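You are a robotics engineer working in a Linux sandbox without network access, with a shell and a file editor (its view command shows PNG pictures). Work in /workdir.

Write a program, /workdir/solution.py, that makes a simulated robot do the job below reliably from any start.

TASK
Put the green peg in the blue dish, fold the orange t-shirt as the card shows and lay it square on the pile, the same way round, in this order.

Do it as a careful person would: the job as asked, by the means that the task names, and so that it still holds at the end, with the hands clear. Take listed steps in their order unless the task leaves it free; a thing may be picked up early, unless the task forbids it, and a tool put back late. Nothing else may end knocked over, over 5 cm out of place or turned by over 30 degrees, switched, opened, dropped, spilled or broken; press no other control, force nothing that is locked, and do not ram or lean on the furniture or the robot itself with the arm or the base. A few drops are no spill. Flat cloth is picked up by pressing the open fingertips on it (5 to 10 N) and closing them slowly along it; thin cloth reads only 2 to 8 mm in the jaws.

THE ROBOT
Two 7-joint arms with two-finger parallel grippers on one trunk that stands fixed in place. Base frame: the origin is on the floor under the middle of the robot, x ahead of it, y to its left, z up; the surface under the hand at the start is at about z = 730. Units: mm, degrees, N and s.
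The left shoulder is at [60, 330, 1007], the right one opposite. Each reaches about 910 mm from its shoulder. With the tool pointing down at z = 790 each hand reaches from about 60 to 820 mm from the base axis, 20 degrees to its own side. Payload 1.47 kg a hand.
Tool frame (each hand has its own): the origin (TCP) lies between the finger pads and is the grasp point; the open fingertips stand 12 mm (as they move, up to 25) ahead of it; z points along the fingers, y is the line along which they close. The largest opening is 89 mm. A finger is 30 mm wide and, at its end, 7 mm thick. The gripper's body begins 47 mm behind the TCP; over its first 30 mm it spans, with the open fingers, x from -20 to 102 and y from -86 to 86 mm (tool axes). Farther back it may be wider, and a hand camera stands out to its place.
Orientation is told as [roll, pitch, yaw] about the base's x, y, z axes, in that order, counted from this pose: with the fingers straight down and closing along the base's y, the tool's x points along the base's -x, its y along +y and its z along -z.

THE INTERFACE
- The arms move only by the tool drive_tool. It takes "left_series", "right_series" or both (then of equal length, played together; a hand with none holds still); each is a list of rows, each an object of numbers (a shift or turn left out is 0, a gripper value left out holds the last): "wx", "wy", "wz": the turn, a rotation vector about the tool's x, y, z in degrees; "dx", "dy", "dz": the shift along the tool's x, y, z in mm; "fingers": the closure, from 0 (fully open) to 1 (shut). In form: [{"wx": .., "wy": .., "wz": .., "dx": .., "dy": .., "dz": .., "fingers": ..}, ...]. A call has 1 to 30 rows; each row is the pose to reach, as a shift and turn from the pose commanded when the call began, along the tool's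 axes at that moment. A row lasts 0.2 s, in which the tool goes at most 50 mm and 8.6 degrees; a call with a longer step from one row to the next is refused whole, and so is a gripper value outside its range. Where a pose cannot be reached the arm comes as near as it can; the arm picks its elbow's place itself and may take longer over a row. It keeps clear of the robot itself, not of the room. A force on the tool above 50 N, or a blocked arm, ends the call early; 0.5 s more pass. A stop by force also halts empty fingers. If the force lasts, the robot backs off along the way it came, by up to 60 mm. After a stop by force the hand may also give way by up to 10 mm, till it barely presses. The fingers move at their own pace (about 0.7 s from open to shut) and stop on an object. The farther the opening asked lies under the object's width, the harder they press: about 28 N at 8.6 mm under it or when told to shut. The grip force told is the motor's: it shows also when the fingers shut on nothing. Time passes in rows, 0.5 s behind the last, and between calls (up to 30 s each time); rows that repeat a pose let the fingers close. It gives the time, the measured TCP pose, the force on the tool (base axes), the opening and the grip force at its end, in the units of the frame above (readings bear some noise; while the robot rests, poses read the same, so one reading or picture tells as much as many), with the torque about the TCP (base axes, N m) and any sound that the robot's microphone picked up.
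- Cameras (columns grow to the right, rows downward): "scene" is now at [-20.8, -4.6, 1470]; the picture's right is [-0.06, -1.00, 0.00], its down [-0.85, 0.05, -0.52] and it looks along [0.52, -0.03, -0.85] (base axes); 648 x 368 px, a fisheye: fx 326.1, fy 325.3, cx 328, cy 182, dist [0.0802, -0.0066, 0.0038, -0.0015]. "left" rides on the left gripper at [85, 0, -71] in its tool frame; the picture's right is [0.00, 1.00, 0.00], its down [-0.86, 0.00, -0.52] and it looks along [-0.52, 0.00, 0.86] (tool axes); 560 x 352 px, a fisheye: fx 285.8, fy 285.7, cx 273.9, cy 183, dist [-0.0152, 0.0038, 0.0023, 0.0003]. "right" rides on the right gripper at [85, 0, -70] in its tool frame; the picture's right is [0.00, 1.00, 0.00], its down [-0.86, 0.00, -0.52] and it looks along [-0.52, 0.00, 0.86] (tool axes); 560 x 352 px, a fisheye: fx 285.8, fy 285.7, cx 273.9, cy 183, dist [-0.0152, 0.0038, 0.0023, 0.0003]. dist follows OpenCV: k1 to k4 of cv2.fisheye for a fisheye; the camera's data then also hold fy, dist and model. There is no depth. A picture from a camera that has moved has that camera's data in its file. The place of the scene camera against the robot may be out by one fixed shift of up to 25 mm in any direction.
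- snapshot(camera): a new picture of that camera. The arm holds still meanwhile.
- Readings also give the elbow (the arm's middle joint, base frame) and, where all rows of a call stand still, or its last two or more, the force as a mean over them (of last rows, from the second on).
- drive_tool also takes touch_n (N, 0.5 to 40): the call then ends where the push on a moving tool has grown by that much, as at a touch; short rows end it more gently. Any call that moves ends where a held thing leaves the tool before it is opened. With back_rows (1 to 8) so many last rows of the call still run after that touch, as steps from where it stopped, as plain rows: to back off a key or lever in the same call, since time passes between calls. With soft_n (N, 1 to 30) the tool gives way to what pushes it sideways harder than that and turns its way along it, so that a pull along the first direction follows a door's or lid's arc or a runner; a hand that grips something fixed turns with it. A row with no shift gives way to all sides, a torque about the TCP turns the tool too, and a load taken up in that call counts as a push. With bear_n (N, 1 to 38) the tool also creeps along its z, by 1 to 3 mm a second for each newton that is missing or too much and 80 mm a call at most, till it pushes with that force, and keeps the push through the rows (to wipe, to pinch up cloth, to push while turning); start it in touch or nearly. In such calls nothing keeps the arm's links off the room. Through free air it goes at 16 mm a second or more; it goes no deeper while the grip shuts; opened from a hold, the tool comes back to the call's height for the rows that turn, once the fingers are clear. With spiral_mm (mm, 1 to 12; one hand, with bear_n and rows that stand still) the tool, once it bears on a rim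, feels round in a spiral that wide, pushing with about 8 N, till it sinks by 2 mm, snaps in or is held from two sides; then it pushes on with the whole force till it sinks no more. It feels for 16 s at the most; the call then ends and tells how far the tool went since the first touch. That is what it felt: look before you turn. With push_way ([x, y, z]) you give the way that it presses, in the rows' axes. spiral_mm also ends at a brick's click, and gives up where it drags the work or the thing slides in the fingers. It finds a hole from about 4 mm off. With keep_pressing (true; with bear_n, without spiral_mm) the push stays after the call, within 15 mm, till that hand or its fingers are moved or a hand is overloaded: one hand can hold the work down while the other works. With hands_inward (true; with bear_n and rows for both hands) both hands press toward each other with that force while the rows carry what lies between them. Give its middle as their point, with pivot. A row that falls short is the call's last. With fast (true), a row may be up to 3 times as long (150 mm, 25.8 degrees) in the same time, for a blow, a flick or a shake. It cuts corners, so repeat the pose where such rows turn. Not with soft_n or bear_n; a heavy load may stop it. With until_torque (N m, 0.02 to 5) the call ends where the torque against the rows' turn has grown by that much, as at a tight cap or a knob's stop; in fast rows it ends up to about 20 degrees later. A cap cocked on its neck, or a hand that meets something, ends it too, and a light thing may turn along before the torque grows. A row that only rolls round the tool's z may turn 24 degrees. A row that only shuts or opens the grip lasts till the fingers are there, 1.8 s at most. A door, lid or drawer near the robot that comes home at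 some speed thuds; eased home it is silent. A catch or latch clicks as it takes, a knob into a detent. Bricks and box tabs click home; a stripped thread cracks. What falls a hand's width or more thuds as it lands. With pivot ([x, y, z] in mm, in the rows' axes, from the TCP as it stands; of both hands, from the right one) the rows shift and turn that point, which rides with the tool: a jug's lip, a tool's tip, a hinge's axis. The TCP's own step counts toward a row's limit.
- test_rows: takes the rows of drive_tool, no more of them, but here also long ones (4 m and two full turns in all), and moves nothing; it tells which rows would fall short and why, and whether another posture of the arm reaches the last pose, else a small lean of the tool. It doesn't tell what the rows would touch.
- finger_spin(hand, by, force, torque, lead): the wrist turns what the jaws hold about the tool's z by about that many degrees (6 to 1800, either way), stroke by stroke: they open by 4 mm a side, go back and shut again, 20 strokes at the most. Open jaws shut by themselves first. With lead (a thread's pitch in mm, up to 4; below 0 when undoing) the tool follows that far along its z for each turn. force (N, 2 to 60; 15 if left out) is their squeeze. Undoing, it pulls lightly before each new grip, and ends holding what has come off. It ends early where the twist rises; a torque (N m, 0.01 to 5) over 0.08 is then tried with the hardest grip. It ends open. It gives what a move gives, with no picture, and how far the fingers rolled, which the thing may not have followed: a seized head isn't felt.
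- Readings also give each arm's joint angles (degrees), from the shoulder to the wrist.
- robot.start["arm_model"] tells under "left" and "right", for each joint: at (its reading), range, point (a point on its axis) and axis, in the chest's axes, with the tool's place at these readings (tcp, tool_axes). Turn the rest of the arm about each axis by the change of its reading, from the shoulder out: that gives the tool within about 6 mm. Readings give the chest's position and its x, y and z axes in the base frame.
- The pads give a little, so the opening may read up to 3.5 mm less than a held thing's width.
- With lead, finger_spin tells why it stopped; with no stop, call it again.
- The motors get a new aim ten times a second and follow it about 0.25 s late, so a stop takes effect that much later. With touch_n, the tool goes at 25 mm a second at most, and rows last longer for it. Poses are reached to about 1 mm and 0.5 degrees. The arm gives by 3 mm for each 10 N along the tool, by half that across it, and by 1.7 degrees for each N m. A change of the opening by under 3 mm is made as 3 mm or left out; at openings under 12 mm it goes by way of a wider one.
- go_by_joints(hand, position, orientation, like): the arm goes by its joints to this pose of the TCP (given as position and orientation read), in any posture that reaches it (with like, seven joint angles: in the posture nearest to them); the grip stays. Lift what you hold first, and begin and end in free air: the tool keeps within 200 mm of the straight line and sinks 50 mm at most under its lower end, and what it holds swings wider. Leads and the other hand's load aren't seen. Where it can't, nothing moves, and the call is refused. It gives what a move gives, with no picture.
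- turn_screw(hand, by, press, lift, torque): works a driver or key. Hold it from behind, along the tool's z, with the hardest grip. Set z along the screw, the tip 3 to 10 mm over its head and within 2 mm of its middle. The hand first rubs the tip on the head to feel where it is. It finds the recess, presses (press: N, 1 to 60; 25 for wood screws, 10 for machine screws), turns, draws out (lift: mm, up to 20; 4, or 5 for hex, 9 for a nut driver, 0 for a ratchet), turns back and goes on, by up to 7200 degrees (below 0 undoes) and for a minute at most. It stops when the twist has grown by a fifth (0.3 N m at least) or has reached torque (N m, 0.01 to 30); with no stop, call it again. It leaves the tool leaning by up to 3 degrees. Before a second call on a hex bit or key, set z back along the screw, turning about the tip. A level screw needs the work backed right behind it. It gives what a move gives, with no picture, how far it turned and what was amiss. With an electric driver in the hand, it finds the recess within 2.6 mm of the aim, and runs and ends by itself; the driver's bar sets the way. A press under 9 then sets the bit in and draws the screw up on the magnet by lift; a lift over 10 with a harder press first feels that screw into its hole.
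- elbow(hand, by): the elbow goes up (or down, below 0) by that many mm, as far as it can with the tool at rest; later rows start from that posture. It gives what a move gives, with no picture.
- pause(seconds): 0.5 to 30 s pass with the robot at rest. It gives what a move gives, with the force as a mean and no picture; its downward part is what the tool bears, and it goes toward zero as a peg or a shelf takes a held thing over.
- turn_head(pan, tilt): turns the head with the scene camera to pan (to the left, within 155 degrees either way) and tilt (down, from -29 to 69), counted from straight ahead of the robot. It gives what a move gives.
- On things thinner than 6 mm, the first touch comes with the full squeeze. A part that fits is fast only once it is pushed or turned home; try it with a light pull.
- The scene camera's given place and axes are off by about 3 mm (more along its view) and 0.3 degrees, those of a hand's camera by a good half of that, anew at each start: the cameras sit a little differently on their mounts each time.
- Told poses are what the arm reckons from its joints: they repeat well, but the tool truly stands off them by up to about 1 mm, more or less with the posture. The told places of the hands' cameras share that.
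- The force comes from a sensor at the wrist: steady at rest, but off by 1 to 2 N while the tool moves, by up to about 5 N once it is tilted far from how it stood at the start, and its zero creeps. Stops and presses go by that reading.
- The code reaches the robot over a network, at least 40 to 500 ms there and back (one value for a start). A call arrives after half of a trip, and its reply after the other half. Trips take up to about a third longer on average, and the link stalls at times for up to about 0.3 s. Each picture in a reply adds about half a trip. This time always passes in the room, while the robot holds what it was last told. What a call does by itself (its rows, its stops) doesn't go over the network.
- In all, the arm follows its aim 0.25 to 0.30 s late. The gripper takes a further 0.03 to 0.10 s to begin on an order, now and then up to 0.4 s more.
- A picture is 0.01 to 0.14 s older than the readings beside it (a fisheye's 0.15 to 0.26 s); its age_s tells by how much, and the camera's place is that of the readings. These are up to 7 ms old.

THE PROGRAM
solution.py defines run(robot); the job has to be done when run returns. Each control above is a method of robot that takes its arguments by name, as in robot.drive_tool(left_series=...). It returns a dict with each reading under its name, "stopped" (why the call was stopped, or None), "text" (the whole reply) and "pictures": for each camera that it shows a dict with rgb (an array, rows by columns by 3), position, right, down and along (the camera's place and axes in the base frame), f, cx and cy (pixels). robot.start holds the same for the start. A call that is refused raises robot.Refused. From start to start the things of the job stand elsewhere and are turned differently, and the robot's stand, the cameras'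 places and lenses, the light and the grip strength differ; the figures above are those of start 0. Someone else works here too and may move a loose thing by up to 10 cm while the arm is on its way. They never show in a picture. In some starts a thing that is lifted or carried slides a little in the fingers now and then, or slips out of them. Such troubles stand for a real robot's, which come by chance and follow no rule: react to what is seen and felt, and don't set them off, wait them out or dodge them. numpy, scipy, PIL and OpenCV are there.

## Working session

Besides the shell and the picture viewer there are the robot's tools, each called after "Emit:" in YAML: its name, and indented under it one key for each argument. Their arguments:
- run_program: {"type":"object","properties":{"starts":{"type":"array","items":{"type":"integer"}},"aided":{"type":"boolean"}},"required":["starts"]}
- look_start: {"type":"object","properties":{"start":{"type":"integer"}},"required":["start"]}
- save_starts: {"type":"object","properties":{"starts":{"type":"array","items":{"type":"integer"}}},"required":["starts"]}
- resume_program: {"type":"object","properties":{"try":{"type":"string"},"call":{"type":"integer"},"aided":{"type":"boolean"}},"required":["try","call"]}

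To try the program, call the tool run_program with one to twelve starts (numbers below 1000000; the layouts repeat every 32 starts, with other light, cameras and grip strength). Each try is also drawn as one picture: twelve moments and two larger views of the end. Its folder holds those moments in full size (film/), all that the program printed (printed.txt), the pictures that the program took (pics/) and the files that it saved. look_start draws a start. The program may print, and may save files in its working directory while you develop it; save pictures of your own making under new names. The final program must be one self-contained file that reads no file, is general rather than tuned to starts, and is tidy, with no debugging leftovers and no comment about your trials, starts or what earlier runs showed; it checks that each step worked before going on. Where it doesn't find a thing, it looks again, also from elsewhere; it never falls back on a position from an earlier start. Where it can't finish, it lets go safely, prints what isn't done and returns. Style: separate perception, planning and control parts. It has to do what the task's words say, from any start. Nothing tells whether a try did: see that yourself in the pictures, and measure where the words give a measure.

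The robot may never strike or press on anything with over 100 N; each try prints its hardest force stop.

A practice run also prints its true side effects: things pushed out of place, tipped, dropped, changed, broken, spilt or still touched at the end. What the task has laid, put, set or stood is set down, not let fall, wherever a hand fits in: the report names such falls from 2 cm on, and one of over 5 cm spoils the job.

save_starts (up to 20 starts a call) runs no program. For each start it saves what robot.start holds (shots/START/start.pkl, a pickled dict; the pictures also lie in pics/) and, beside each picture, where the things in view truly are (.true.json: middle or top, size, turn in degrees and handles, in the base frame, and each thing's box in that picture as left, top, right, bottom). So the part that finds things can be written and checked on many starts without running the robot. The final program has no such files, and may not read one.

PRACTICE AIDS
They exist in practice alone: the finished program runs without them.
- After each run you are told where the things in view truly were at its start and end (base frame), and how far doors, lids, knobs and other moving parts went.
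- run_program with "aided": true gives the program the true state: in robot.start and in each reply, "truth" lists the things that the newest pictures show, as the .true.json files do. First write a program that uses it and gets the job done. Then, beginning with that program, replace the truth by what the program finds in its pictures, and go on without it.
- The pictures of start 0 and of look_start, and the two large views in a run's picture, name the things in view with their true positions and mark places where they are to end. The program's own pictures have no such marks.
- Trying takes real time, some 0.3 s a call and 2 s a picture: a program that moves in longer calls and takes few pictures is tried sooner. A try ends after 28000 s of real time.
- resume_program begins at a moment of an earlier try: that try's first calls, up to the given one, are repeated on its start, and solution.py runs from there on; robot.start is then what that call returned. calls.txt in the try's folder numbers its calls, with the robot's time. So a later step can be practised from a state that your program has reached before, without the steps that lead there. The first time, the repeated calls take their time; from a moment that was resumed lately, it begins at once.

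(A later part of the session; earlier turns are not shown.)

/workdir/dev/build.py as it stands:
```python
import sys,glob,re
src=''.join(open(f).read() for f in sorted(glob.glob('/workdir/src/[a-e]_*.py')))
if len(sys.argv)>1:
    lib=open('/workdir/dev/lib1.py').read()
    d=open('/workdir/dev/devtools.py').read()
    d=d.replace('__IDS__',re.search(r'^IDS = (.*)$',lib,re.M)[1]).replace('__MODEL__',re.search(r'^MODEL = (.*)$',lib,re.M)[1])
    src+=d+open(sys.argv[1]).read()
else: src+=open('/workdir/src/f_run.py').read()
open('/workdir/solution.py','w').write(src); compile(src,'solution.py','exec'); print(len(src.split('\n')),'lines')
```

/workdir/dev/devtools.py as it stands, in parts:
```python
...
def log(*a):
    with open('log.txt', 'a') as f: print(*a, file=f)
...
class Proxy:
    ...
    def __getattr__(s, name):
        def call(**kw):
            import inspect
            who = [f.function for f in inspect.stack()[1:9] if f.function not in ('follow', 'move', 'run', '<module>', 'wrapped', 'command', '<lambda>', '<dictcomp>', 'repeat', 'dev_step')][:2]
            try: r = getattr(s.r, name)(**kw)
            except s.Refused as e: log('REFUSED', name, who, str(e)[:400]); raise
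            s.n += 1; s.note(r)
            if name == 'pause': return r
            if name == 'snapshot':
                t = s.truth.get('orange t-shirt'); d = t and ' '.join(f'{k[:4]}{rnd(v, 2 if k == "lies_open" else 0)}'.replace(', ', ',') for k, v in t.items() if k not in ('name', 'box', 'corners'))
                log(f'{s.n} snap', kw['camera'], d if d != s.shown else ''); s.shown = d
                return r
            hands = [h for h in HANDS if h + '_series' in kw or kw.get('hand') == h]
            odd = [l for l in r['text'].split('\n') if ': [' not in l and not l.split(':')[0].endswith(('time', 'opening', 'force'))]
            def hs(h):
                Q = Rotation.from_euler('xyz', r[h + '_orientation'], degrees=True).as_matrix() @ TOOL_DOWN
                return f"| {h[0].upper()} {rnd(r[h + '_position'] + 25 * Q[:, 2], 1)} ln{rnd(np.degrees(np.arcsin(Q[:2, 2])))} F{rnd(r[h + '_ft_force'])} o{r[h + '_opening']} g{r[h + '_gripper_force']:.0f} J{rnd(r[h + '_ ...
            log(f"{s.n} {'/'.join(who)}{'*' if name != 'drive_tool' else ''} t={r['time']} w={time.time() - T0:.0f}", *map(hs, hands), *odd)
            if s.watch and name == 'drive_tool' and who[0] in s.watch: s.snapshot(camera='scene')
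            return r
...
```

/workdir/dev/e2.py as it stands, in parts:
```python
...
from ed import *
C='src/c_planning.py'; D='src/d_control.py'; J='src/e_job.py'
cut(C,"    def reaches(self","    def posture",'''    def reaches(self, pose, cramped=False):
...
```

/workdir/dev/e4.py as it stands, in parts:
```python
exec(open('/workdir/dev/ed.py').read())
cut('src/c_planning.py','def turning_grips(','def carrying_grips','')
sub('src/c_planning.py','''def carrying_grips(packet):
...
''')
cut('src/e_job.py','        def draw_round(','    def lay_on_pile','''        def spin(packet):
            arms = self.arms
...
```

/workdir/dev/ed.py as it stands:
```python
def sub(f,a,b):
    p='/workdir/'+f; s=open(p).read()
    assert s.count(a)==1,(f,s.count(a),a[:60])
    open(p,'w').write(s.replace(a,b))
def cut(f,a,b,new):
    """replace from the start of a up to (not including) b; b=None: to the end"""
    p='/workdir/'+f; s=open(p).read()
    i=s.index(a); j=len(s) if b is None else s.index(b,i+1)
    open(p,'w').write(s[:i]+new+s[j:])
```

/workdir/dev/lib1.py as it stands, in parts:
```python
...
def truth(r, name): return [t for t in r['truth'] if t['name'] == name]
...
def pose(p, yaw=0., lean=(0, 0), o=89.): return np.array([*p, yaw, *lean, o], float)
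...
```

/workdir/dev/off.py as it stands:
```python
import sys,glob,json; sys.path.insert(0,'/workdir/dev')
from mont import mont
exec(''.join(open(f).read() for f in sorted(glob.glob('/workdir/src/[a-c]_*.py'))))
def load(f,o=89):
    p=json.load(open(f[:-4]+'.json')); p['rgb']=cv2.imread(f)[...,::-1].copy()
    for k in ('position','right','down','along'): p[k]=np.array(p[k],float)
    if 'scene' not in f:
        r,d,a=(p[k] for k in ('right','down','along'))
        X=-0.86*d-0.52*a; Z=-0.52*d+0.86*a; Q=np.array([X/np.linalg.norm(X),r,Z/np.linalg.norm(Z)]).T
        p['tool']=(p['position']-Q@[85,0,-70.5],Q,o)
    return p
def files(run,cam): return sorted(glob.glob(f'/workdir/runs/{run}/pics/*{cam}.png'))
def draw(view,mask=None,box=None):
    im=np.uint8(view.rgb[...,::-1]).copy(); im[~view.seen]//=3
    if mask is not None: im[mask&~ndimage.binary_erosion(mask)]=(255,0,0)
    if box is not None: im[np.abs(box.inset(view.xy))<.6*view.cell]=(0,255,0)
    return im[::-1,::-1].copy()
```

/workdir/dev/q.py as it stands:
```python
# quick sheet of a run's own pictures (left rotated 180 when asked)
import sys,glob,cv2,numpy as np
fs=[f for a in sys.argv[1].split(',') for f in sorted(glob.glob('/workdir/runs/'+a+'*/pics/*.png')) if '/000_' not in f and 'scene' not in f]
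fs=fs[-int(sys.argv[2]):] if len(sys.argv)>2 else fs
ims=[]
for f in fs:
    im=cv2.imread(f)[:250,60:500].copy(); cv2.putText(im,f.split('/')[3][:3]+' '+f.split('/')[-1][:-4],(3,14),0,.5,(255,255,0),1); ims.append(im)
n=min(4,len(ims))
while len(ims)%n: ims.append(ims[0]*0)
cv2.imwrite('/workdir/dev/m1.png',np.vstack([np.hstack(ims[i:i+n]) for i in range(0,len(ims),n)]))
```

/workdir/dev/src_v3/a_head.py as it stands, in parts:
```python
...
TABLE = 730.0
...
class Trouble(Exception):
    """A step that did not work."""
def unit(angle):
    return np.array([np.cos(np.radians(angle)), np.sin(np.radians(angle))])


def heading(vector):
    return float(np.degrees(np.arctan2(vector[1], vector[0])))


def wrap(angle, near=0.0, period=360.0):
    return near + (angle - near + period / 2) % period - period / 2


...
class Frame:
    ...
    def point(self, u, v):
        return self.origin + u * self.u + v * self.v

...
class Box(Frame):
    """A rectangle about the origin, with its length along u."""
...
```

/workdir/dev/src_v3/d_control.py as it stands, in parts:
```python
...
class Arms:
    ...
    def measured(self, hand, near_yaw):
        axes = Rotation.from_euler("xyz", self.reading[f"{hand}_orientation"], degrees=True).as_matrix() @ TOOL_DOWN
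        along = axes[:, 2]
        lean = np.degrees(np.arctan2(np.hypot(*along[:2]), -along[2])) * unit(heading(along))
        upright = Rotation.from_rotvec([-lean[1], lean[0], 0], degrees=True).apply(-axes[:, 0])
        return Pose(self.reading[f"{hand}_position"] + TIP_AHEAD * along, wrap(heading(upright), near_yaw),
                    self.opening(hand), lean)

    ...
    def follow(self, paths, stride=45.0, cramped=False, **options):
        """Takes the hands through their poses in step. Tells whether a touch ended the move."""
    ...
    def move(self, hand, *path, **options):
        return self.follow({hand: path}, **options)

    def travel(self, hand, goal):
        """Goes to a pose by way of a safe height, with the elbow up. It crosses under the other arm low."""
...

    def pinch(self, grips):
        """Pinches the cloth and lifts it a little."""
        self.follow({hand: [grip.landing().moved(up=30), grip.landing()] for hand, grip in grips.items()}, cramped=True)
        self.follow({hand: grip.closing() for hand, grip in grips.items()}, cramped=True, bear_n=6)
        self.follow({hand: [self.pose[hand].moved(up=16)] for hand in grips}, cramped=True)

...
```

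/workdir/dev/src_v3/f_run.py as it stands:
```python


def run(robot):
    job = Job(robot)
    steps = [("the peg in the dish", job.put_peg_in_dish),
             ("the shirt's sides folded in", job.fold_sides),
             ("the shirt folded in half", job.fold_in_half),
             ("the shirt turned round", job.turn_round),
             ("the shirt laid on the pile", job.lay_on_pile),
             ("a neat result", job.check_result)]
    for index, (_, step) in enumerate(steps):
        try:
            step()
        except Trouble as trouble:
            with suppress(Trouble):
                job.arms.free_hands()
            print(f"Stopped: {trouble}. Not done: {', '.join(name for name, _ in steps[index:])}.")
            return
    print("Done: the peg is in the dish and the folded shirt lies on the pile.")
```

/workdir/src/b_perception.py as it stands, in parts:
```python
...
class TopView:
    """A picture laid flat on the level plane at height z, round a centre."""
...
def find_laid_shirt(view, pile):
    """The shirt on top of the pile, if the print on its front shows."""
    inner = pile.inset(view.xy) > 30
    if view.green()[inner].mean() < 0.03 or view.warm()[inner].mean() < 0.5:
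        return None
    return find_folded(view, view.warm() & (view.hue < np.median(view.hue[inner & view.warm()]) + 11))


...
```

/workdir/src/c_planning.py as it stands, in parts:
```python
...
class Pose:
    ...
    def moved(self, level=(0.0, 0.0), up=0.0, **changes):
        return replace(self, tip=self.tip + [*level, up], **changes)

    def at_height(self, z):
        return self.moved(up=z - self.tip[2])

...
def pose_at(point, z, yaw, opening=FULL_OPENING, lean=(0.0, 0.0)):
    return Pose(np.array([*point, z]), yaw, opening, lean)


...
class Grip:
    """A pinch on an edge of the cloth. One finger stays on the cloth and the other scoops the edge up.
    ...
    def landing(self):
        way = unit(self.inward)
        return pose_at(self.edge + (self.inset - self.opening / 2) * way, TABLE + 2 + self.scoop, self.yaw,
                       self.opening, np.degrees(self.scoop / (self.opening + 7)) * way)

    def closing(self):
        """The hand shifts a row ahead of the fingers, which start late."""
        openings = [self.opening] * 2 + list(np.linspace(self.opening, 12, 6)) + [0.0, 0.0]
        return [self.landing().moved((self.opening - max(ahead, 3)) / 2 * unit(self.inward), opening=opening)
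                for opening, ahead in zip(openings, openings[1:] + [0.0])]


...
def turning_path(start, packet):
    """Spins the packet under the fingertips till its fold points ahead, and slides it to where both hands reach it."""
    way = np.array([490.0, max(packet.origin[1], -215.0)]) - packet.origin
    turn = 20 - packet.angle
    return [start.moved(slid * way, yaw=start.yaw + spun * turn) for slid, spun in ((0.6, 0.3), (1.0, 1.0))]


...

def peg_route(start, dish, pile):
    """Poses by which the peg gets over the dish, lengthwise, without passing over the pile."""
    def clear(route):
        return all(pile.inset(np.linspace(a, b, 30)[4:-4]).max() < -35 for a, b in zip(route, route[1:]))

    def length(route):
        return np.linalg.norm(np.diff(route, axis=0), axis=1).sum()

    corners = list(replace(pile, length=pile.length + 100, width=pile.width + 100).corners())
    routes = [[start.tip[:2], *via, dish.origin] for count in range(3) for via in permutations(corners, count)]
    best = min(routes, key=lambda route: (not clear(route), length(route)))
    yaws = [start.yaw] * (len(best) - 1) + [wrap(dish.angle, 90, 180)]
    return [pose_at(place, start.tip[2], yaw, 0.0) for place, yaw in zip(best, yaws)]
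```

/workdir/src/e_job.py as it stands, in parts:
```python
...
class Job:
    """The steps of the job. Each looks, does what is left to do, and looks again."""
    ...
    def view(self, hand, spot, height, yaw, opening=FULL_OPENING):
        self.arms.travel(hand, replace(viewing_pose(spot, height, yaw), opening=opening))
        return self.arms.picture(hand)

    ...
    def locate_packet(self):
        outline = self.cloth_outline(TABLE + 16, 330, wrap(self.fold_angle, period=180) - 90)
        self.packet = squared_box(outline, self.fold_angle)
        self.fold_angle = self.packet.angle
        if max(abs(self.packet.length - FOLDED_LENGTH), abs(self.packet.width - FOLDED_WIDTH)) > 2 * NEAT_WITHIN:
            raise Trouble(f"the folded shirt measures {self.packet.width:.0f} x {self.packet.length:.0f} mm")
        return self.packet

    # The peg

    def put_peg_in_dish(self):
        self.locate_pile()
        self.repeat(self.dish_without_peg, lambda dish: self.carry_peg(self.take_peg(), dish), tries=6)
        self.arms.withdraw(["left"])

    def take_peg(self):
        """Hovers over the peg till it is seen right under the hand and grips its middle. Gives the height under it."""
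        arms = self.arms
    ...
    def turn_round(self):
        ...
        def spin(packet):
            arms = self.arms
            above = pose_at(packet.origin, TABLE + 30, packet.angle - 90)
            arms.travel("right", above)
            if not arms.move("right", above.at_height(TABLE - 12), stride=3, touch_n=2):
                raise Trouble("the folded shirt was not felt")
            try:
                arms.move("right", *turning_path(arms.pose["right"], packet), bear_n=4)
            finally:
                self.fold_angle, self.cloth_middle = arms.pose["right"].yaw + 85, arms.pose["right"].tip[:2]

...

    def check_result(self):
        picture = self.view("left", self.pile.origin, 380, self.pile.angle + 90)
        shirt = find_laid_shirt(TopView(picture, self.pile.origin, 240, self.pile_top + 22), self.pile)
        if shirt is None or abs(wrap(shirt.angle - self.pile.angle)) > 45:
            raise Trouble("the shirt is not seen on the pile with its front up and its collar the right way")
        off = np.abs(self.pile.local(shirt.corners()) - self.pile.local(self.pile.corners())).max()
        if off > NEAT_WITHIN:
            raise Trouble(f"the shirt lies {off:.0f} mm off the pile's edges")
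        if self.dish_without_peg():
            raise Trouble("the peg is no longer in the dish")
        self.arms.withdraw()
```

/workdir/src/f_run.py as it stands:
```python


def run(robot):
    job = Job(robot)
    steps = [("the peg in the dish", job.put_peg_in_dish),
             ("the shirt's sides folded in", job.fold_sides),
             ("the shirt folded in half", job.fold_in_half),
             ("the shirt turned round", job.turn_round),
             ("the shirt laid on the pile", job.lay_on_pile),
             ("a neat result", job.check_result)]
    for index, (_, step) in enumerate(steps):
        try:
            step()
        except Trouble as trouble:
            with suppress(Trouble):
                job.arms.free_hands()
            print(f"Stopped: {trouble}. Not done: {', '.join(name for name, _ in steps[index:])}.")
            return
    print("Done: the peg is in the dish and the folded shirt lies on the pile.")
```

```bash
cd /workdir && cut -c1-170 runs/023_start19/log.txt | tail -22; C=2 python3 dev/f.py 022,023
```

```text
{'folded t-shirt': ([416.0, 244.0, 761.0], -92.0)}
1 travel/_run_code* t=309.4 w=308 | L [508.7,368.8,930.2] ln[0,-6] F[0,0,0] o88.8 g0 J[-10,-2,2,121,7,62,-12]
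2 travel/_run_code t=310.8 w=310 | L [507.9,368.9,835.7] ln[0,-6] F[0,0,0] o0.0 g22 J[-10,6,2,129,8,47,-14]
3 _run_code/_run_module_as_main t=312.0 w=312 | L [438.1,361.7,775.0] ln[0,-6] F[0,0,0] o0.0 g23 J[-10,2,3,146,11,33,-17]
4 _run_code/_run_module_as_main t=318.6 w=346 | L [508.1,344.0,774.7] ln[0,-6] F[0,0,0] o0.0 g22 J[-7,12,3,132,9,36,-12]
5 _run_code/_run_module_as_main t=319.6 w=351 | L [508.6,361.0,774.7] ln[0,-6] F[0,0,0] o0.0 g23 J[-9,13,2,132,9,37,-15]
6 travel/_run_code t=321.0 w=353 | L [508.2,360.9,929.7] ln[0,0] F[0,0,0] o0.0 g23 J[-6,-3,2,122,0,60,-5]
7 travel/_run_code* t=323.2 w=357 | L [505.1,116.0,929.5] ln[0,6] F[0,0,0] o0.0 g23 J[27,8,1,109,-6,66,30]
8 travel/_run_code t=325.4 w=360 | L [505.7,115.0,836.1] ln[0,6] F[0,0,0] o0.0 g23 J[33,14,-6,117,-5,52,30]
9 _run_code/_run_module_as_main t=326.8 w=362 | L [435.0,123.6,775.1] ln[0,6] F[0,0,0] o0.0 g22 J[35,11,-4,134,-7,38,36]
10 _run_code/_run_module_as_main t=333.4 w=397 | L [505.3,140.0,775.1] ln[0,6] F[0,0,0] o0.0 g23 J[30,19,-5,122,-6,41,29]
11 _run_code/_run_module_as_main t=334.6 w=402 | L [505.4,122.4,774.9] ln[0,6] F[0,0,0] o0.0 g23 J[31,20,-4,120,-6,42,31]
12 travel/view t=336.1 w=404 | L [505.4,123.2,930.3] ln[0,0] F[0,0,0] o0.0 g23 J[28,5,-3,113,0,62,24]
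13 travel/view* t=339.3 w=408 | L [417.8,292.4,991.9] ln[0,-19] F[0,0,0] o0.0 g23 J[-5,-22,-1,132,19,73,-103]
14 travel/view t=341.1 w=412 | L [418.0,292.3,992.0] ln[0,-19] F[0,0,0] o88.8 g0 J[-5,-22,-1,132,19,73,-103]
16 snap left cent[407,246,784] top_807 own_[[522,300,778],[519,198,783],[436,300,786],[439,212,780]] lies0.26 neck[511,232,778]
17 travel/_run_code* t=345.9 w=420 | L [420.0,492.9,929.9] ln[0,-40] F[0,-1,0] o88.8 g0 J[-48,9,6,113,27,88,39]
18 travel/_run_code t=347.1 w=421 | L [420.1,492.5,849.6] ln[0,-40] F[0,0,0] o88.8 g0 J[-52,16,11,118,27,77,35]
19 snap left 
022_start19  near  +8 far  -4 left  +6 right  -4 size 217x191 wn179 wf202 off[1. 1.] da+0.4 out4 top807 neck[95. -8.] pk['221x178', '218x178']
023_start19  near  +7 far  -1 left  +1 right  -2 size 221x187 wn182 wf191 off[ 3. -0.] da-0.7 out2 top807 neck[95. -9.] pk[]
```

View /workdir/dev/m1.png

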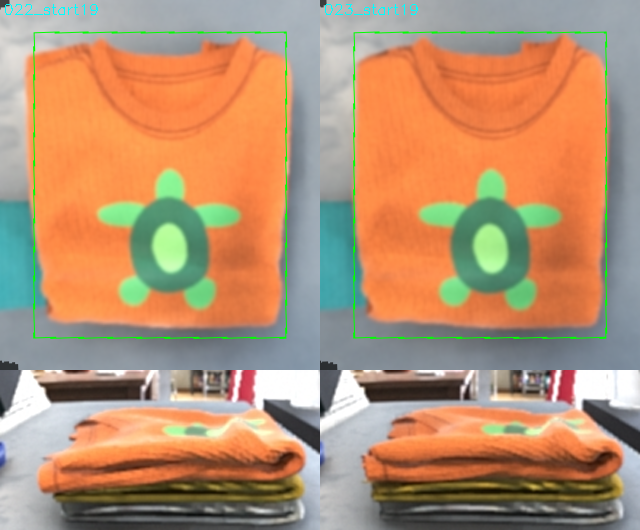

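```bash
cd /workdir && ls runs | tail -3 && cat > dev/x9.py <<'EOF'
def run(robot):
    P = Proxy(robot); job = Job(P); arms = job.arms
    log({'folded t-shirt': ([416.0, 244.0, 761.0], -92.0)})
    pile = job.pile = Box(np.array([417.0, 243.1]), -0.7, 221, 178); top = 766
    def at(u, z): return pose_at(pile.point(u, 0), top + z, pile.angle + 180)
    arms.travel('left', at(-20, 70))
    for u in (-25, 35):
        arms.move('left', at(u, 50), at(u, 28), cramped=True)
        arms.move('left', at(u, 0), stride=3, touch_n=1.5, cramped=True)
        s = arms.pose['left']
        arms.move('left', s.moved(10 * pile.u), s.moved(14 * pile.u, 25), stride=5, cramped=True)
        arms.move('left', at(u, 90), cramped=True)
        P.snapshot(camera='left')
    job.view('left', job.pile.origin, 380, job.pile.angle + 90)
    job.arms.travel('left', pose_at(job.pile.point(0, 250), 850, 270 + job.pile.angle, lean=-40 * job.pile.v)); P.snapshot(camera='left')
EOF
python3 dev/build.py dev/x9.py
```

```text
021_start19
022_start19
023_start19
1035 lines
```

Emit:
resume_program:
  try: "022_start19"
  call: 194
  aided: true

```text
start 19: the program ran to its end; ended at 336 s after 20 calls; force stops 0; side effects: none; picture: runs/024_start19/film.png
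truly, at the start (base frame, mm): green peg middle [357.0, 73.0, 738.0], turned 27.0 degrees; kid dish top [677.0, 175.0, 735.0], turned -90.0 degrees; orange t-shirt middle [486.0, -165.0, 732.0], its own corners (two of the hem, then the upper outer ends) [[254.0, -332.0, 732.0], [255.0, 1.0, 732.0], [601.0, 87.0, 733.0], [601.0, -418.0, 733.0]], the middle of its top edge [689.0, -165.0, 732.0], 100% lying open; folded t-shirt middle [416.0, 244.0, 761.0], turned -92.0 degrees; folded t-shirt middle [414.0, 234.0, 740.0], turned -94.0 degrees; folding card middle [800.0, -220.0, 845.0], turned -89.0 degrees; teal mailer right inner wall middle [356.0, 377.0, 731.0], turned to -0.0 degrees (shut 90.0, open 0.0); teal mailer right wall top middle [356.0, 409.0, 731.0], turned to -0.0 degrees (shut 90.0, open 0.0); blue dish middle [677.0, 175.0, 744.0], turned -90.0 degrees; teal mailer right outer wall middle [356.0, 442.0, 731.0], turned to -0.0 degrees (shut 90.0, open 0.0); teal mailer right back ear middle [436.0, 452.0, 731.0], turned to 0.0 degrees (shut 90.0, open 0.0); teal mailer right lid wing middle [517.0, 461.0, 731.0], turned to 0.0 degrees (shut 90.0, open 0.0); teal mailer right front ear middle [277.0, 453.0, 731.0], turned to -0.0 degrees (shut 90.0, open 0.0)
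truly, at the end (base frame, mm): green peg middle [680.0, 174.0, 743.0], turned 89.0 degrees; kid dish top [677.0, 175.0, 735.0], turned -90.0 degrees; orange t-shirt middle [409.0, 247.0, 783.0], its own corners (two of the hem, then the upper outer ends) [[524.0, 309.0, 777.0], [521.0, 197.0, 781.0], [440.0, 300.0, 785.0], [439.0, 215.0, 780.0]], the middle of its top edge [515.0, 232.0, 780.0], 27% lying open; teal mailer back wall middle [437.0, 555.0, 731.0], turned to -0.0 degrees (shut 90.0, open 0.0); teal mailer right back ear middle [436.0, 452.0, 731.0], turned to 0.0 degrees (shut 90.0, open 0.0); teal mailer middle [356.0, 555.0, 731.0], turned -90.0 degrees; teal mailer right outer wall middle [356.0, 442.0, 731.0], turned to -0.0 degrees (shut 90.0, open 0.0); teal mailer lid middle [517.0, 555.0, 731.0], turned to -0.0 degrees (shut 90.0, open 0.0); teal mailer right lid wing middle [517.0, 461.0, 731.0], turned to 0.0 degrees (shut 90.0, open 0.0); teal mailer right wall top middle [356.0, 409.0, 731.0], turned to -0.0 degrees (shut 90.0, open 0.0); teal mailer right inner wall middle [356.0, 377.0, 731.0], turned to -0.0 degrees (shut 90.0, open 0.0); teal mailer left back ear middle [436.0, 657.0, 731.0], turned to 0.0 degrees (shut 90.0, open 0.0); teal mailer front wall middle [275.0, 555.0, 731.0], turned to 0.0 degrees (shut 90.0, open 0.0); teal mailer right front ear middle [277.0, 453.0, 731.0], turned to -0.0 degrees (shut 90.0, open 0.0); teal mailer left lid wing middle [517.0, 648.0, 731.0], turned to 0.0 degrees (shut 90.0, open 0.0); teal mailer tuck flap middle [592.0, 555.0, 731.0], turned to -0.0 degrees (shut 90.0, open 0.0)
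truly, parts that move: teal mailer right inner wall turns from 90 (shut) to 0 (open) degrees: -0 at the start, -0 to -0 on the way, -0 at the end; teal mailer right wall top turns from 90 (shut) to 0 (open) degrees: -0 at the start, -0 to -0 on the way, -0 at the end; teal mailer right outer wall turns from 90 (shut) to 0 (open) degrees: -0 at the start, -0 to -0 on the way, -0 at the end; teal mailer right back ear turns from 90 (shut) to 0 (open) degrees: 0 at the start, 0 to 0 on the way, 0 at the end; teal mailer right lid wing turns from 90 (shut) to 0 (open) degrees: 0 at the start, 0 to 0 on the way, 0 at the end; teal mailer right front ear turns from 90 (shut) to 0 (open) degrees: -0 at the start, -0 to -0 on the way, -0 at the end; teal mailer back wall turns from 90 (shut) to 0 (open) degrees: -0 at the start, -0 to -0 on the way, -0 at the end; teal mailer lid turns from 90 (shut) to 0 (open) degrees: -0 at the start, -0 to -0 on the way, -0 at the end
```

```bash
cd /workdir && R=$(ls runs | tail -1); echo $R; grep "snap\|stopped" runs/$R/log.txt | cut -c1-150; C=2 python3 dev/f.py 022,$R
```

```text
024_start19
4 _run_code/_run_module_as_main t=314.9 w=24 | L [392.4,243.1,771.4] ln[0,0] F[0,0,2] o88.8 g0 J[13,-4,2,155,0,30,14] stopped in row 10 (left hand): t
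7 snap left cent[408,248,783] top_805 own_[[523,308,777],[520,196,780],[439,300,786],[439,212,780]] lies0.27 neck[512,232,779]
9 _run_code/_run_module_as_main t=321.9 w=65 | L [451.7,243.0,771.5] ln[0,0] F[0,0,2] o88.8 g1 J[12,5,1,143,0,31,11] stopped in row 10 (left hand): th
12 snap left cent[409,247,783] top_806 own_[[524,309,777],[521,197,781],[440,300,785],[439,215,780]] lies0.27 neck[515,232,780]
17 snap left 
20 snap left 
022_start19  near  +8 far  -4 left  +6 right  -4 size 217x191 wn179 wf202 off[1. 1.] da+0.4 out4 top807 neck[95. -8.] pk['221x178', '218x178']
024_start19  near  +7 far  -1 left  +6 right  -3 size 221x188 wn175 wf200 off[3. 1.] da+0.5 out6 top806 neck[99. -9.] pk[]
```

View /workdir/dev/m1.png

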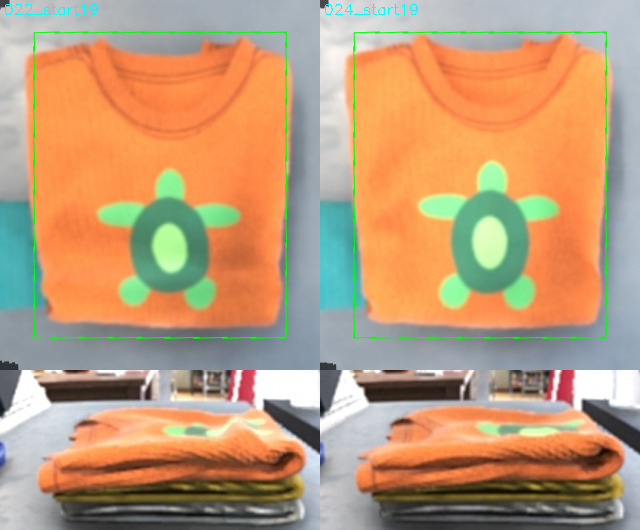

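```bash
cd /workdir && cat > dev/x10.py <<'EOF'
def run(robot):
    P = Proxy(robot); job = Job(P); arms = job.arms
    log({'folded t-shirt': ([416.0, 244.0, 761.0], -92.0)})
    pile = job.pile = Box(np.array([417.0, 243.1]), -0.7, 221, 178); top = 766
    def at(u, z): return pose_at(pile.point(u, 0), top + z, pile.angle + 90)
    arms.travel('left', at(0, 28))
    arms.move('left', at(0, 0), stride=3, touch_n=2, cramped=True)
    s = arms.pose['left']
    arms.move('left', s.moved(20 * pile.u + 15 * pile.v, yaw=s.yaw + 10), stride=4, cramped=True, bear_n=4)
    job.view('left', job.pile.origin, 380, job.pile.angle + 90)
    log(P.truth.get('folded t-shirt'))
    job.arms.travel('left', pose_at(job.pile.point(0, 250), 850, 270 + job.pile.angle, lean=-40 * job.pile.v)); P.snapshot(camera='left')
    log(P.truth.get('folded t-shirt'))
EOF
python3 dev/build.py dev/x10.py
```

```text
1033 lines
```

Emit:
resume_program:
  try: "022_start19"
  call: 194
  aided: true

```text
start 19: the program ran to its end; ended at 324 s after 12 calls; force stops 0; side effects: none; picture: runs/025_start19/film.png
truly, at the start (base frame, mm): green peg middle [357.0, 73.0, 738.0], turned 27.0 degrees; kid dish top [677.0, 175.0, 735.0], turned -90.0 degrees; orange t-shirt middle [486.0, -165.0, 732.0], its own corners (two of the hem, then the upper outer ends) [[254.0, -332.0, 732.0], [255.0, 1.0, 732.0], [601.0, 87.0, 733.0], [601.0, -418.0, 733.0]], the middle of its top edge [689.0, -165.0, 732.0], 100% lying open; folded t-shirt middle [416.0, 244.0, 761.0], turned -92.0 degrees; folded t-shirt middle [414.0, 234.0, 740.0], turned -94.0 degrees; folding card middle [800.0, -220.0, 845.0], turned -89.0 degrees; teal mailer right inner wall middle [356.0, 377.0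, 731.0], turned to -0.0 degrees (shut 90.0, open 0.0); teal mailer right wall top middle [356.0, 409.0, 731.0], turned to -0.0 degrees (shut 90.0, open 0.0); blue dish middle [677.0, 175.0, 744.0], turned -90.0 degrees; teal mailer right outer wall middle [356.0, 442.0, 731.0], turned to -0.0 degrees (shut 90.0, open 0.0); teal mailer right back ear middle [436.0, 452.0, 731.0], turned to 0.0 degrees (shut 90.0, open 0.0); teal mailer right lid wing middle [517.0, 461.0, 731.0], turned to 0.0 degrees (shut 90.0, open 0.0); teal mailer right front ear middle [277.0, 453.0, 731.0], turned to -0.0 degrees (shut 90.0, open 0.0)
truly, at the end (base frame, mm): green peg middle [680.0, 174.0, 743.0], turned 89.0 degrees; kid dish top [677.0, 175.0, 735.0], turned -90.0 degrees; orange t-shirt middle [414.0, 252.0, 783.0], its own corners (two of the hem, then the upper outer ends) [[527.0, 317.0, 775.0], [521.0, 198.0, 778.0], [440.0, 307.0, 786.0], [449.0, 218.0, 779.0]], the middle of its top edge [521.0, 245.0, 778.0], 27% lying open; teal mailer back wall middle [437.0, 555.0, 731.0], turned to -0.0 degrees (shut 90.0, open 0.0); teal mailer right back ear middle [436.0, 452.0, 731.0], turned to 0.0 degrees (shut 90.0, open 0.0); teal mailer middle [356.0, 555.0, 731.0], turned -90.0 degrees; teal mailer right outer wall middle [356.0, 442.0, 731.0], turned to -0.0 degrees (shut 90.0, open 0.0); teal mailer lid middle [517.0, 555.0, 731.0], turned to -0.0 degrees (shut 90.0, open 0.0); teal mailer right lid wing middle [517.0, 461.0, 731.0], turned to 0.0 degrees (shut 90.0, open 0.0); teal mailer right wall top middle [356.0, 409.0, 731.0], turned to -0.0 degrees (shut 90.0, open 0.0); teal mailer right inner wall middle [356.0, 377.0, 731.0], turned to -0.0 degrees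 (shut 90.0, open 0.0); teal mailer left back ear middle [436.0, 657.0, 731.0], turned to 0.0 degrees (shut 90.0, open 0.0); teal mailer front wall middle [275.0, 555.0, 731.0], turned to 0.0 degrees (shut 90.0, open 0.0); teal mailer right front ear middle [277.0, 453.0, 731.0], turned to -0.0 degrees (shut 90.0, open 0.0); teal mailer left lid wing middle [517.0, 648.0, 731.0], turned to 0.0 degrees (shut 90.0, open 0.0); teal mailer tuck flap middle [592.0, 555.0, 731.0], turned to -0.0 degrees (shut 90.0, open 0.0)
truly, parts that move: teal mailer right inner wall turns from 90 (shut) to 0 (open) degrees: -0 at the start, -0 to -0 on the way, -0 at the end; teal mailer right wall top turns from 90 (shut) to 0 (open) degrees: -0 at the start, -0 to -0 on the way, -0 at the end; teal mailer right outer wall turns from 90 (shut) to 0 (open) degrees: -0 at the start, -0 to -0 on the way, -0 at the end; teal mailer right back ear turns from 90 (shut) to 0 (open) degrees: 0 at the start, 0 to 0 on the way, 0 at the end; teal mailer right lid wing turns from 90 (shut) to 0 (open) degrees: 0 at the start, 0 to 0 on the way, 0 at the end; teal mailer right front ear turns from 90 (shut) to 0 (open) degrees: -0 at the start, -0 to -0 on the way, -0 at the end; teal mailer back wall turns from 90 (shut) to 0 (open) degrees: -0 at the start, -0 to -0 on the way, -0 at the end; teal mailer lid turns from 90 (shut) to 0 (open) degrees: -0 at the start, -0 to -0 on the way, -0 at the end
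```

```bash
cd /workdir && R=$(ls runs | tail -1); echo $R; grep -v travel runs/$R/log.txt | cut -c1-170; C=2 python3 dev/f.py 022,$R
```

```text
025_start19
{'folded t-shirt': ([416.0, 244.0, 761.0], -92.0)}
3 _run_code/_run_module_as_main t=312.6 w=16 | L [417.2,243.4,768.4] ln[0,0] F[0,0,2] o88.8 g0 J[14,1,0,150,0,30,-77] stopped in row 10 (left hand): the force on the tool
4 _run_code/_run_module_as_main t=314.6 w=27 | L [436.7,257.3,766.7] ln[0,0] F[-2,0,4] o88.8 g0 J[12,3,-2,147,1,30,-70]
9 snap left cent[414,252,783] top_806 own_[[527,317,775],[521,198,778],[440,307,786],[449,218,779]] lies0.27 neck[521,245,778]
{'name': 'folded t-shirt', 'centre': [416.0, 244.0, 761.0], 'size': [189.0, 229.0, 21.0], 'yaw': -92.0, 'tilt': 0, 'foot_top_z': [751.0, 772.0]}
12 snap left 
{'name': 'folded t-shirt', 'centre': [416.0, 244.0, 761.0], 'size': [189.0, 229.0, 21.0], 'yaw': -92.0, 'tilt': 0, 'foot_top_z': [751.0, 772.0]}
022_start19  near  +8 far  -4 left  +6 right  -4 size 217x191 wn179 wf202 off[1. 1.] da+0.4 out4 top807 neck[95. -8.] pk['221x178', '218x178']
025_start19  near +13 far  +8 left +15 right  +7 size 221x188 wn175 wf200 off[8. 8.] da+3.5 out5 top806 neck[105.   5.] pk[]
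```

View /workdir/dev/m1.png

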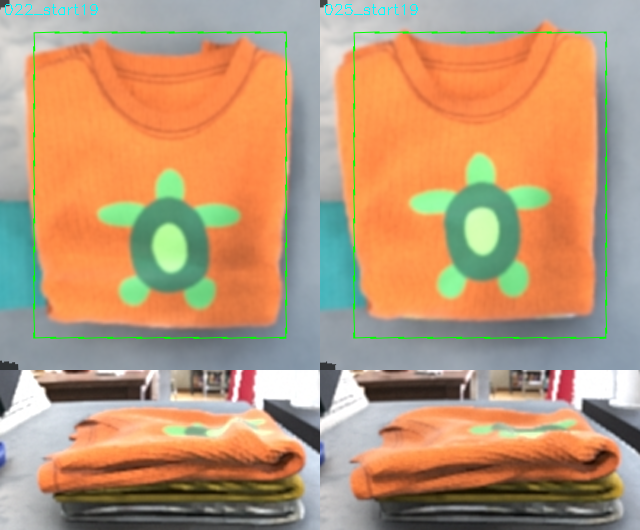

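```bash
cd /workdir && cat > dev/e5.py <<'EOF'
exec(open('/workdir/dev/ed.py').read())
sub('src/c_planning.py','def peg_route(','''def squaring_path(start, shirt, pile):
    """Slides the laid shirt onto the pile's place; the cloth gives a little before it follows."""
    way, turn = pile.origin - shirt.origin, wrap(pile.angle - shirt.angle)
    return [start.moved(way + min(12.0, np.linalg.norm(way)) * unit(heading(way)),
                        yaw=start.yaw + turn + np.clip(turn, -5, 5))]


def smoothing_path(start, pile):
    """A short stroke towards the collar."""
    return [start.moved(10 * pile.u), start.moved(14 * pile.u, 25), start.moved(14 * pile.u, 45)]


def patting_path(pile, top, side):
    """Pats one side in with shut fingers, just above the pile's top; the cloth springs back part of the way."""
    return [pose_at(pile.point(u, side * (pile.width / 2 + out)), top + 9, pile.angle + 180, 0.0, -6 * side * pile.v)
            for u in (20, 55, 90) for out in (36, -3, 36)]


def peg_route(''')
sub('src/d_control.py','    def pinch(self, grips):','''    def touch_cloth(self, hand, place, floor, yaw):
        """Lowers the open fingers onto the folded shirt, which lies at that height."""
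        self.travel(hand, pose_at(place, floor + 32, yaw))
        if not self.move(hand, pose_at(place, floor - 12, yaw), stride=3, cramped=True, touch_n=2):
            raise Trouble("the fingers did not feel the folded shirt")
        return self.pose[hand]

    def pinch(self, grips):''')
sub('src/e_job.py','''            above = pose_at(packet.origin, TABLE + 30, packet.angle - 90)
            arms.travel("right", above)
            if not arms.move("right", above.at_height(TABLE - 12), stride=3, touch_n=2):
                raise Trouble("the folded shirt was not felt")
            try:
                arms.move("right", *turning_path(arms.pose["right"], packet), bear_n=4)
''','''            start = arms.touch_cloth("right", packet.origin, TABLE, packet.angle - 90)
            try:
                arms.move("right", *turning_path(start, packet), bear_n=4)
''')
sub('src/e_job.py','''    # The peg
''','''    def locate_laid_shirt(self):
        picture = self.view("left", self.pile.origin, 380, self.pile.angle + 90)
        shirt = find_laid_shirt(TopView(picture, self.pile.origin, 240, self.pile_top + 20), self.pile)
        if shirt is None or abs(wrap(shirt.angle - self.pile.angle)) > 45:
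            raise Trouble("the shirt is not seen on the pile with its front up and its collar the right way")
        return shirt

    # The peg
''')
cut('src/e_job.py','    def check_result(self):','        off = np.abs','''    def tidy(self):
        """Slides the laid shirt square, strokes its top smooth and pats its sides in."""
        arms, pile = self.arms, self.pile
        for _ in range(3):
            shirt = self.locate_laid_shirt()
            if np.linalg.norm(shirt.origin - pile.origin) < 8 and abs(wrap(shirt.angle - pile.angle)) < 4:
                break
            start = arms.touch_cloth("left", shirt.origin, self.pile_top, pile.angle + 90)
            arms.move("left", *squaring_path(start, shirt, pile), stride=4, cramped=True, bear_n=4)
        for u in (-25, 35):
            start = arms.touch_cloth("left", pile.point(u, 0), self.pile_top, pile.angle + 180)
            arms.move("left", *smoothing_path(start, pile), stride=5, cramped=True)
        for side in (1, -1):
            first, *pats = patting_path(pile, self.pile_top, side)
            arms.travel("left", first.moved(up=50))
            arms.move("left", first, cramped=True)
            arms.move("left", *pats, stride=12, cramped=True)

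    def check_result(self):
        shirt = self.locate_laid_shirt()
''')
for f in ('src/f_run.py','dev/x1.py'):
    sub(f,'''             ("a neat result"''','''             ("the shirt smoothed and squared", job.tidy),
             ("a neat result"''')
sub('dev/devtools.py',"odd = [l for l in r['text'].split('\\n') if ': [' not in l and","odd = [l[:90] for l in r['text'].split('\\n') if ': [' not in l and 'stops so far' not in l and")
EOF
python3 dev/e5.py
cat > dev/x11.py <<'EOF'
def run(robot):
    P = Proxy(robot); job = Job(P); arms = job.arms
    arms.pose = {h: arms.measured(h, y) for h, y in (('left', 180), ('right', 0))}
    grips = {'left': Grip(np.array([638.5, 145.5]), -90.2, 179.8, 32.5, 1.5), 'right': Grip(np.array([322.1, 52.8]), -90.2, -0.2, 31.5, 1.5)}
    arms.pose = {h: g.landing() for h, g in grips.items()}
    P.snapshot(camera='left')
    try: arms.follow({hand: grip.closing() for hand, grip in grips.items()}, cramped=True, bear_n=6)
    except Trouble as t: log(t)
    log(arms.reading['text']); P.snapshot(camera='left')
EOF
python3 dev/build.py dev/x11.py
```

```text
1073 lines
```

Emit:
resume_program:
  try: "020_start18"
  call: 67
  aided: true

```text
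start 18: the program ran to its end; ended at 96 s after 3 calls; force stops 0; side effects: kid tee is still touched; picture: runs/026_start18/film.png
truly, at the start (base frame, mm): green peg middle [376.0, 121.0, 738.0], turned 16.0 degrees; kid dish top [727.0, 225.0, 735.0], turned -90.0 degrees; orange t-shirt middle [536.0, -115.0, 732.0], its own corners (two of the hem, then the upper outer ends) [[304.0, -282.0, 732.0], [305.0, 51.0, 732.0], [651.0, 137.0, 733.0], [651.0, -368.0, 733.0]], the middle of its top edge [739.0, -115.0, 732.0], 100% lying open; folded t-shirt middle [501.0, 297.0, 761.0], turned -74.0 degrees; folded t-shirt middle [503.0, 294.0, 740.0], turned -76.0 degrees; teal mailer right inner wall middle [406.0, 427.0, 731.0], turned to -0.0 degrees (shut 90.0, open 0.0); teal mailer right wall top middle [406.0, 459.0, 731.0], turned to -0.0 degrees (shut 90.0, open 0.0)
truly, at the end (base frame, mm): green peg middle [729.0, 225.0, 743.0], turned 90.0 degrees; kid dish top [727.0, 225.0, 735.0], turned -90.0 degrees; orange t-shirt middle [536.0, -114.0, 732.0], its own corners (two of the hem, then the upper outer ends) [[303.0, -279.0, 732.0], [308.0, 29.0, 733.0], [652.0, 120.0, 736.0], [649.0, -367.0, 732.0]], the middle of its top edge [739.0, -115.0, 732.0], 100% lying open; blue dish middle [727.0, 225.0, 744.0], turned -90.0 degrees; folded t-shirt middle [503.0, 294.0, 740.0], turned -76.0 degrees; folded t-shirt middle [501.0, 297.0, 761.0], turned -74.0 degrees; felt pen middle [811.0, 371.0, 737.0], turned 86.0 degrees; folding card middle [859.0, -169.0, 845.0], turned -87.0 degrees; teal mailer right inner wall middle [406.0, 427.0, 731.0], turned to -0.0 degrees (shut 90.0, open 0.0); teal mailer right lid wing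 middle [567.0, 511.0, 731.0], turned to 0.0 degrees (shut 90.0, open 0.0); teal mailer right wall top middle [406.0, 459.0, 731.0], turned to -0.0 degrees (shut 90.0, open 0.0); teal mailer right back ear middle [486.0, 502.0, 731.0], turned to 0.0 degrees (shut 90.0, open 0.0); teal mailer right outer wall middle [406.0, 492.0, 731.0], turned to -0.0 degrees (shut 90.0, open 0.0)
truly, parts that move: teal mailer right inner wall turns from 90 (shut) to 0 (open) degrees: -0 at the start, -0 to -0 on the way, -0 at the end; teal mailer right wall top turns from 90 (shut) to 0 (open) degrees: -0 at the start, -0 to -0 on the way, -0 at the end; teal mailer right back ear turns from 90 (shut) to 0 (open) degrees: 0 at the start, 0 to 0 on the way, 0 at the end; teal mailer right outer wall turns from 90 (shut) to 0 (open) degrees: -0 at the start, -0 to -0 on the way, -0 at the end; teal mailer right lid wing turns from 90 (shut) to 0 (open) degrees: 0 at the start, 0 to 0 on the way, 0 at the end; teal mailer right front ear turns from 90 (shut) to 0 (open) degrees: -0 at the start, -0 to -0 on the way, -0 at the end; teal mailer back wall turns from 90 (shut) to 0 (open) degrees: -0 at the start, -0 to -0 on the way, -0 at the end; teal mailer lid turns from 90 (shut) to 0 (open) degrees: -0 at the start, -0 to -0 on the way, -0 at the end
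```

```bash
cd /workdir && R=$(ls runs | tail -1); echo $R; cut -c1-230 runs/$R/log.txt | head -24; python3 dev/q.py $R 3
```

```text
026_start18
1 snap left cent[536,-115,732] top_737 own_[[304,-282,732],[304,51,732],[652,137,732],[651,-368,733]] lies1.0 neck[739,-115,732]
2 _run_code/_run_module_as_main t=95.4 w=115 | L [640.5,119.6,731.5] ln[0,-2] F[-1,2,7] o2.9 g3 J[17,43,2,91,1,45,18] | R [323.0,28.9,731.8] ln[0,-2] F[0,0,6] o3.2 g9 J[53,19,1,132,-4,31,-123]
time: 95.4
left_position: [640.5, 120.6, 756.5]
left_orientation: [2.3, 0.1, 179.7]
left_ft_force: [-0.7, 1.7, 6.6]
left_mean force: [-0.65, 1.7, 6.48]
left_wrist_torque: [-0.09, 0.09, -0.01]
left_opening: 2.9
left_gripper_force: 3.4
left_joint angles: [17.4, 43.0, 2.2, 91.3, 0.9, 44.9, 18.1]
left_elbow: [287.0, 256.9, 1185.1]
right_position: [323.0, 29.9, 756.8]
right_orientation: [-2.2, -0.1, 0.0]
right_ft_force: [0.3, 0.1, 5.9]
right_mean force: [0.27, 0.14, 5.57]
right_wrist_torque: [-0.09, 0.01, 0.01]
right_opening: 3.2
right_gripper_force: 9.2
right_joint angles: [52.7, 18.7, 1.4, 132.3, -3.5, 30.8, -122.9]
right_elbow: [146.0, -215.0, 1267.8]
left joints allow a turn about the tool's z of: [220.0, -180.0]
right joints allow a turn about the tool's z of: [340.0, -90.0]
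chest position: [-0.3, 0.0, 1007.0]
```

View /workdir/dev/m1.png

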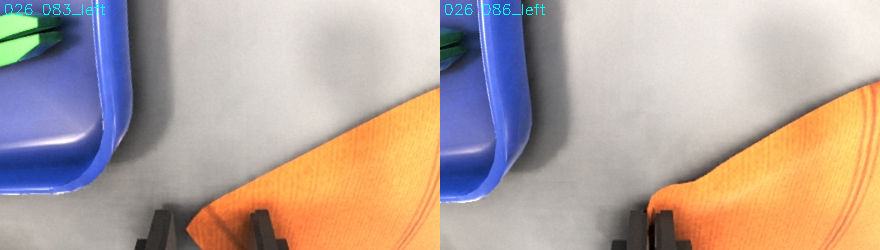

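```bash
cd /workdir && cat dev/x1.py | tail -12 && python3 dev/build.py dev/x1.py
```

```text
    print("Done: the peg is in the dish and the folded shirt lies on the pile.")

_init = Trouble.__init__
def _logged(self, *a): log('RAISED', *a); _init(self, *a)
Trouble.__init__ = _logged
def run(robot):
    P = Proxy(robot); P.watch = ('turn_over', 'carry_packet')
    log({k: (v.get('centre') or v.get('top'), v.get('yaw')) for k, v in P.truth.items() if 'teal' not in k})
    real_run(P)
    if job.laid:
        job.view('left', job.pile.origin, 380, job.pile.angle + 90)
        job.arms.travel('left', pose_at(job.pile.point(0, 250), 850, 270 + job.pile.angle, lean=-40 * job.pile.v)); P.snapshot(camera='left')
1096 lines
```

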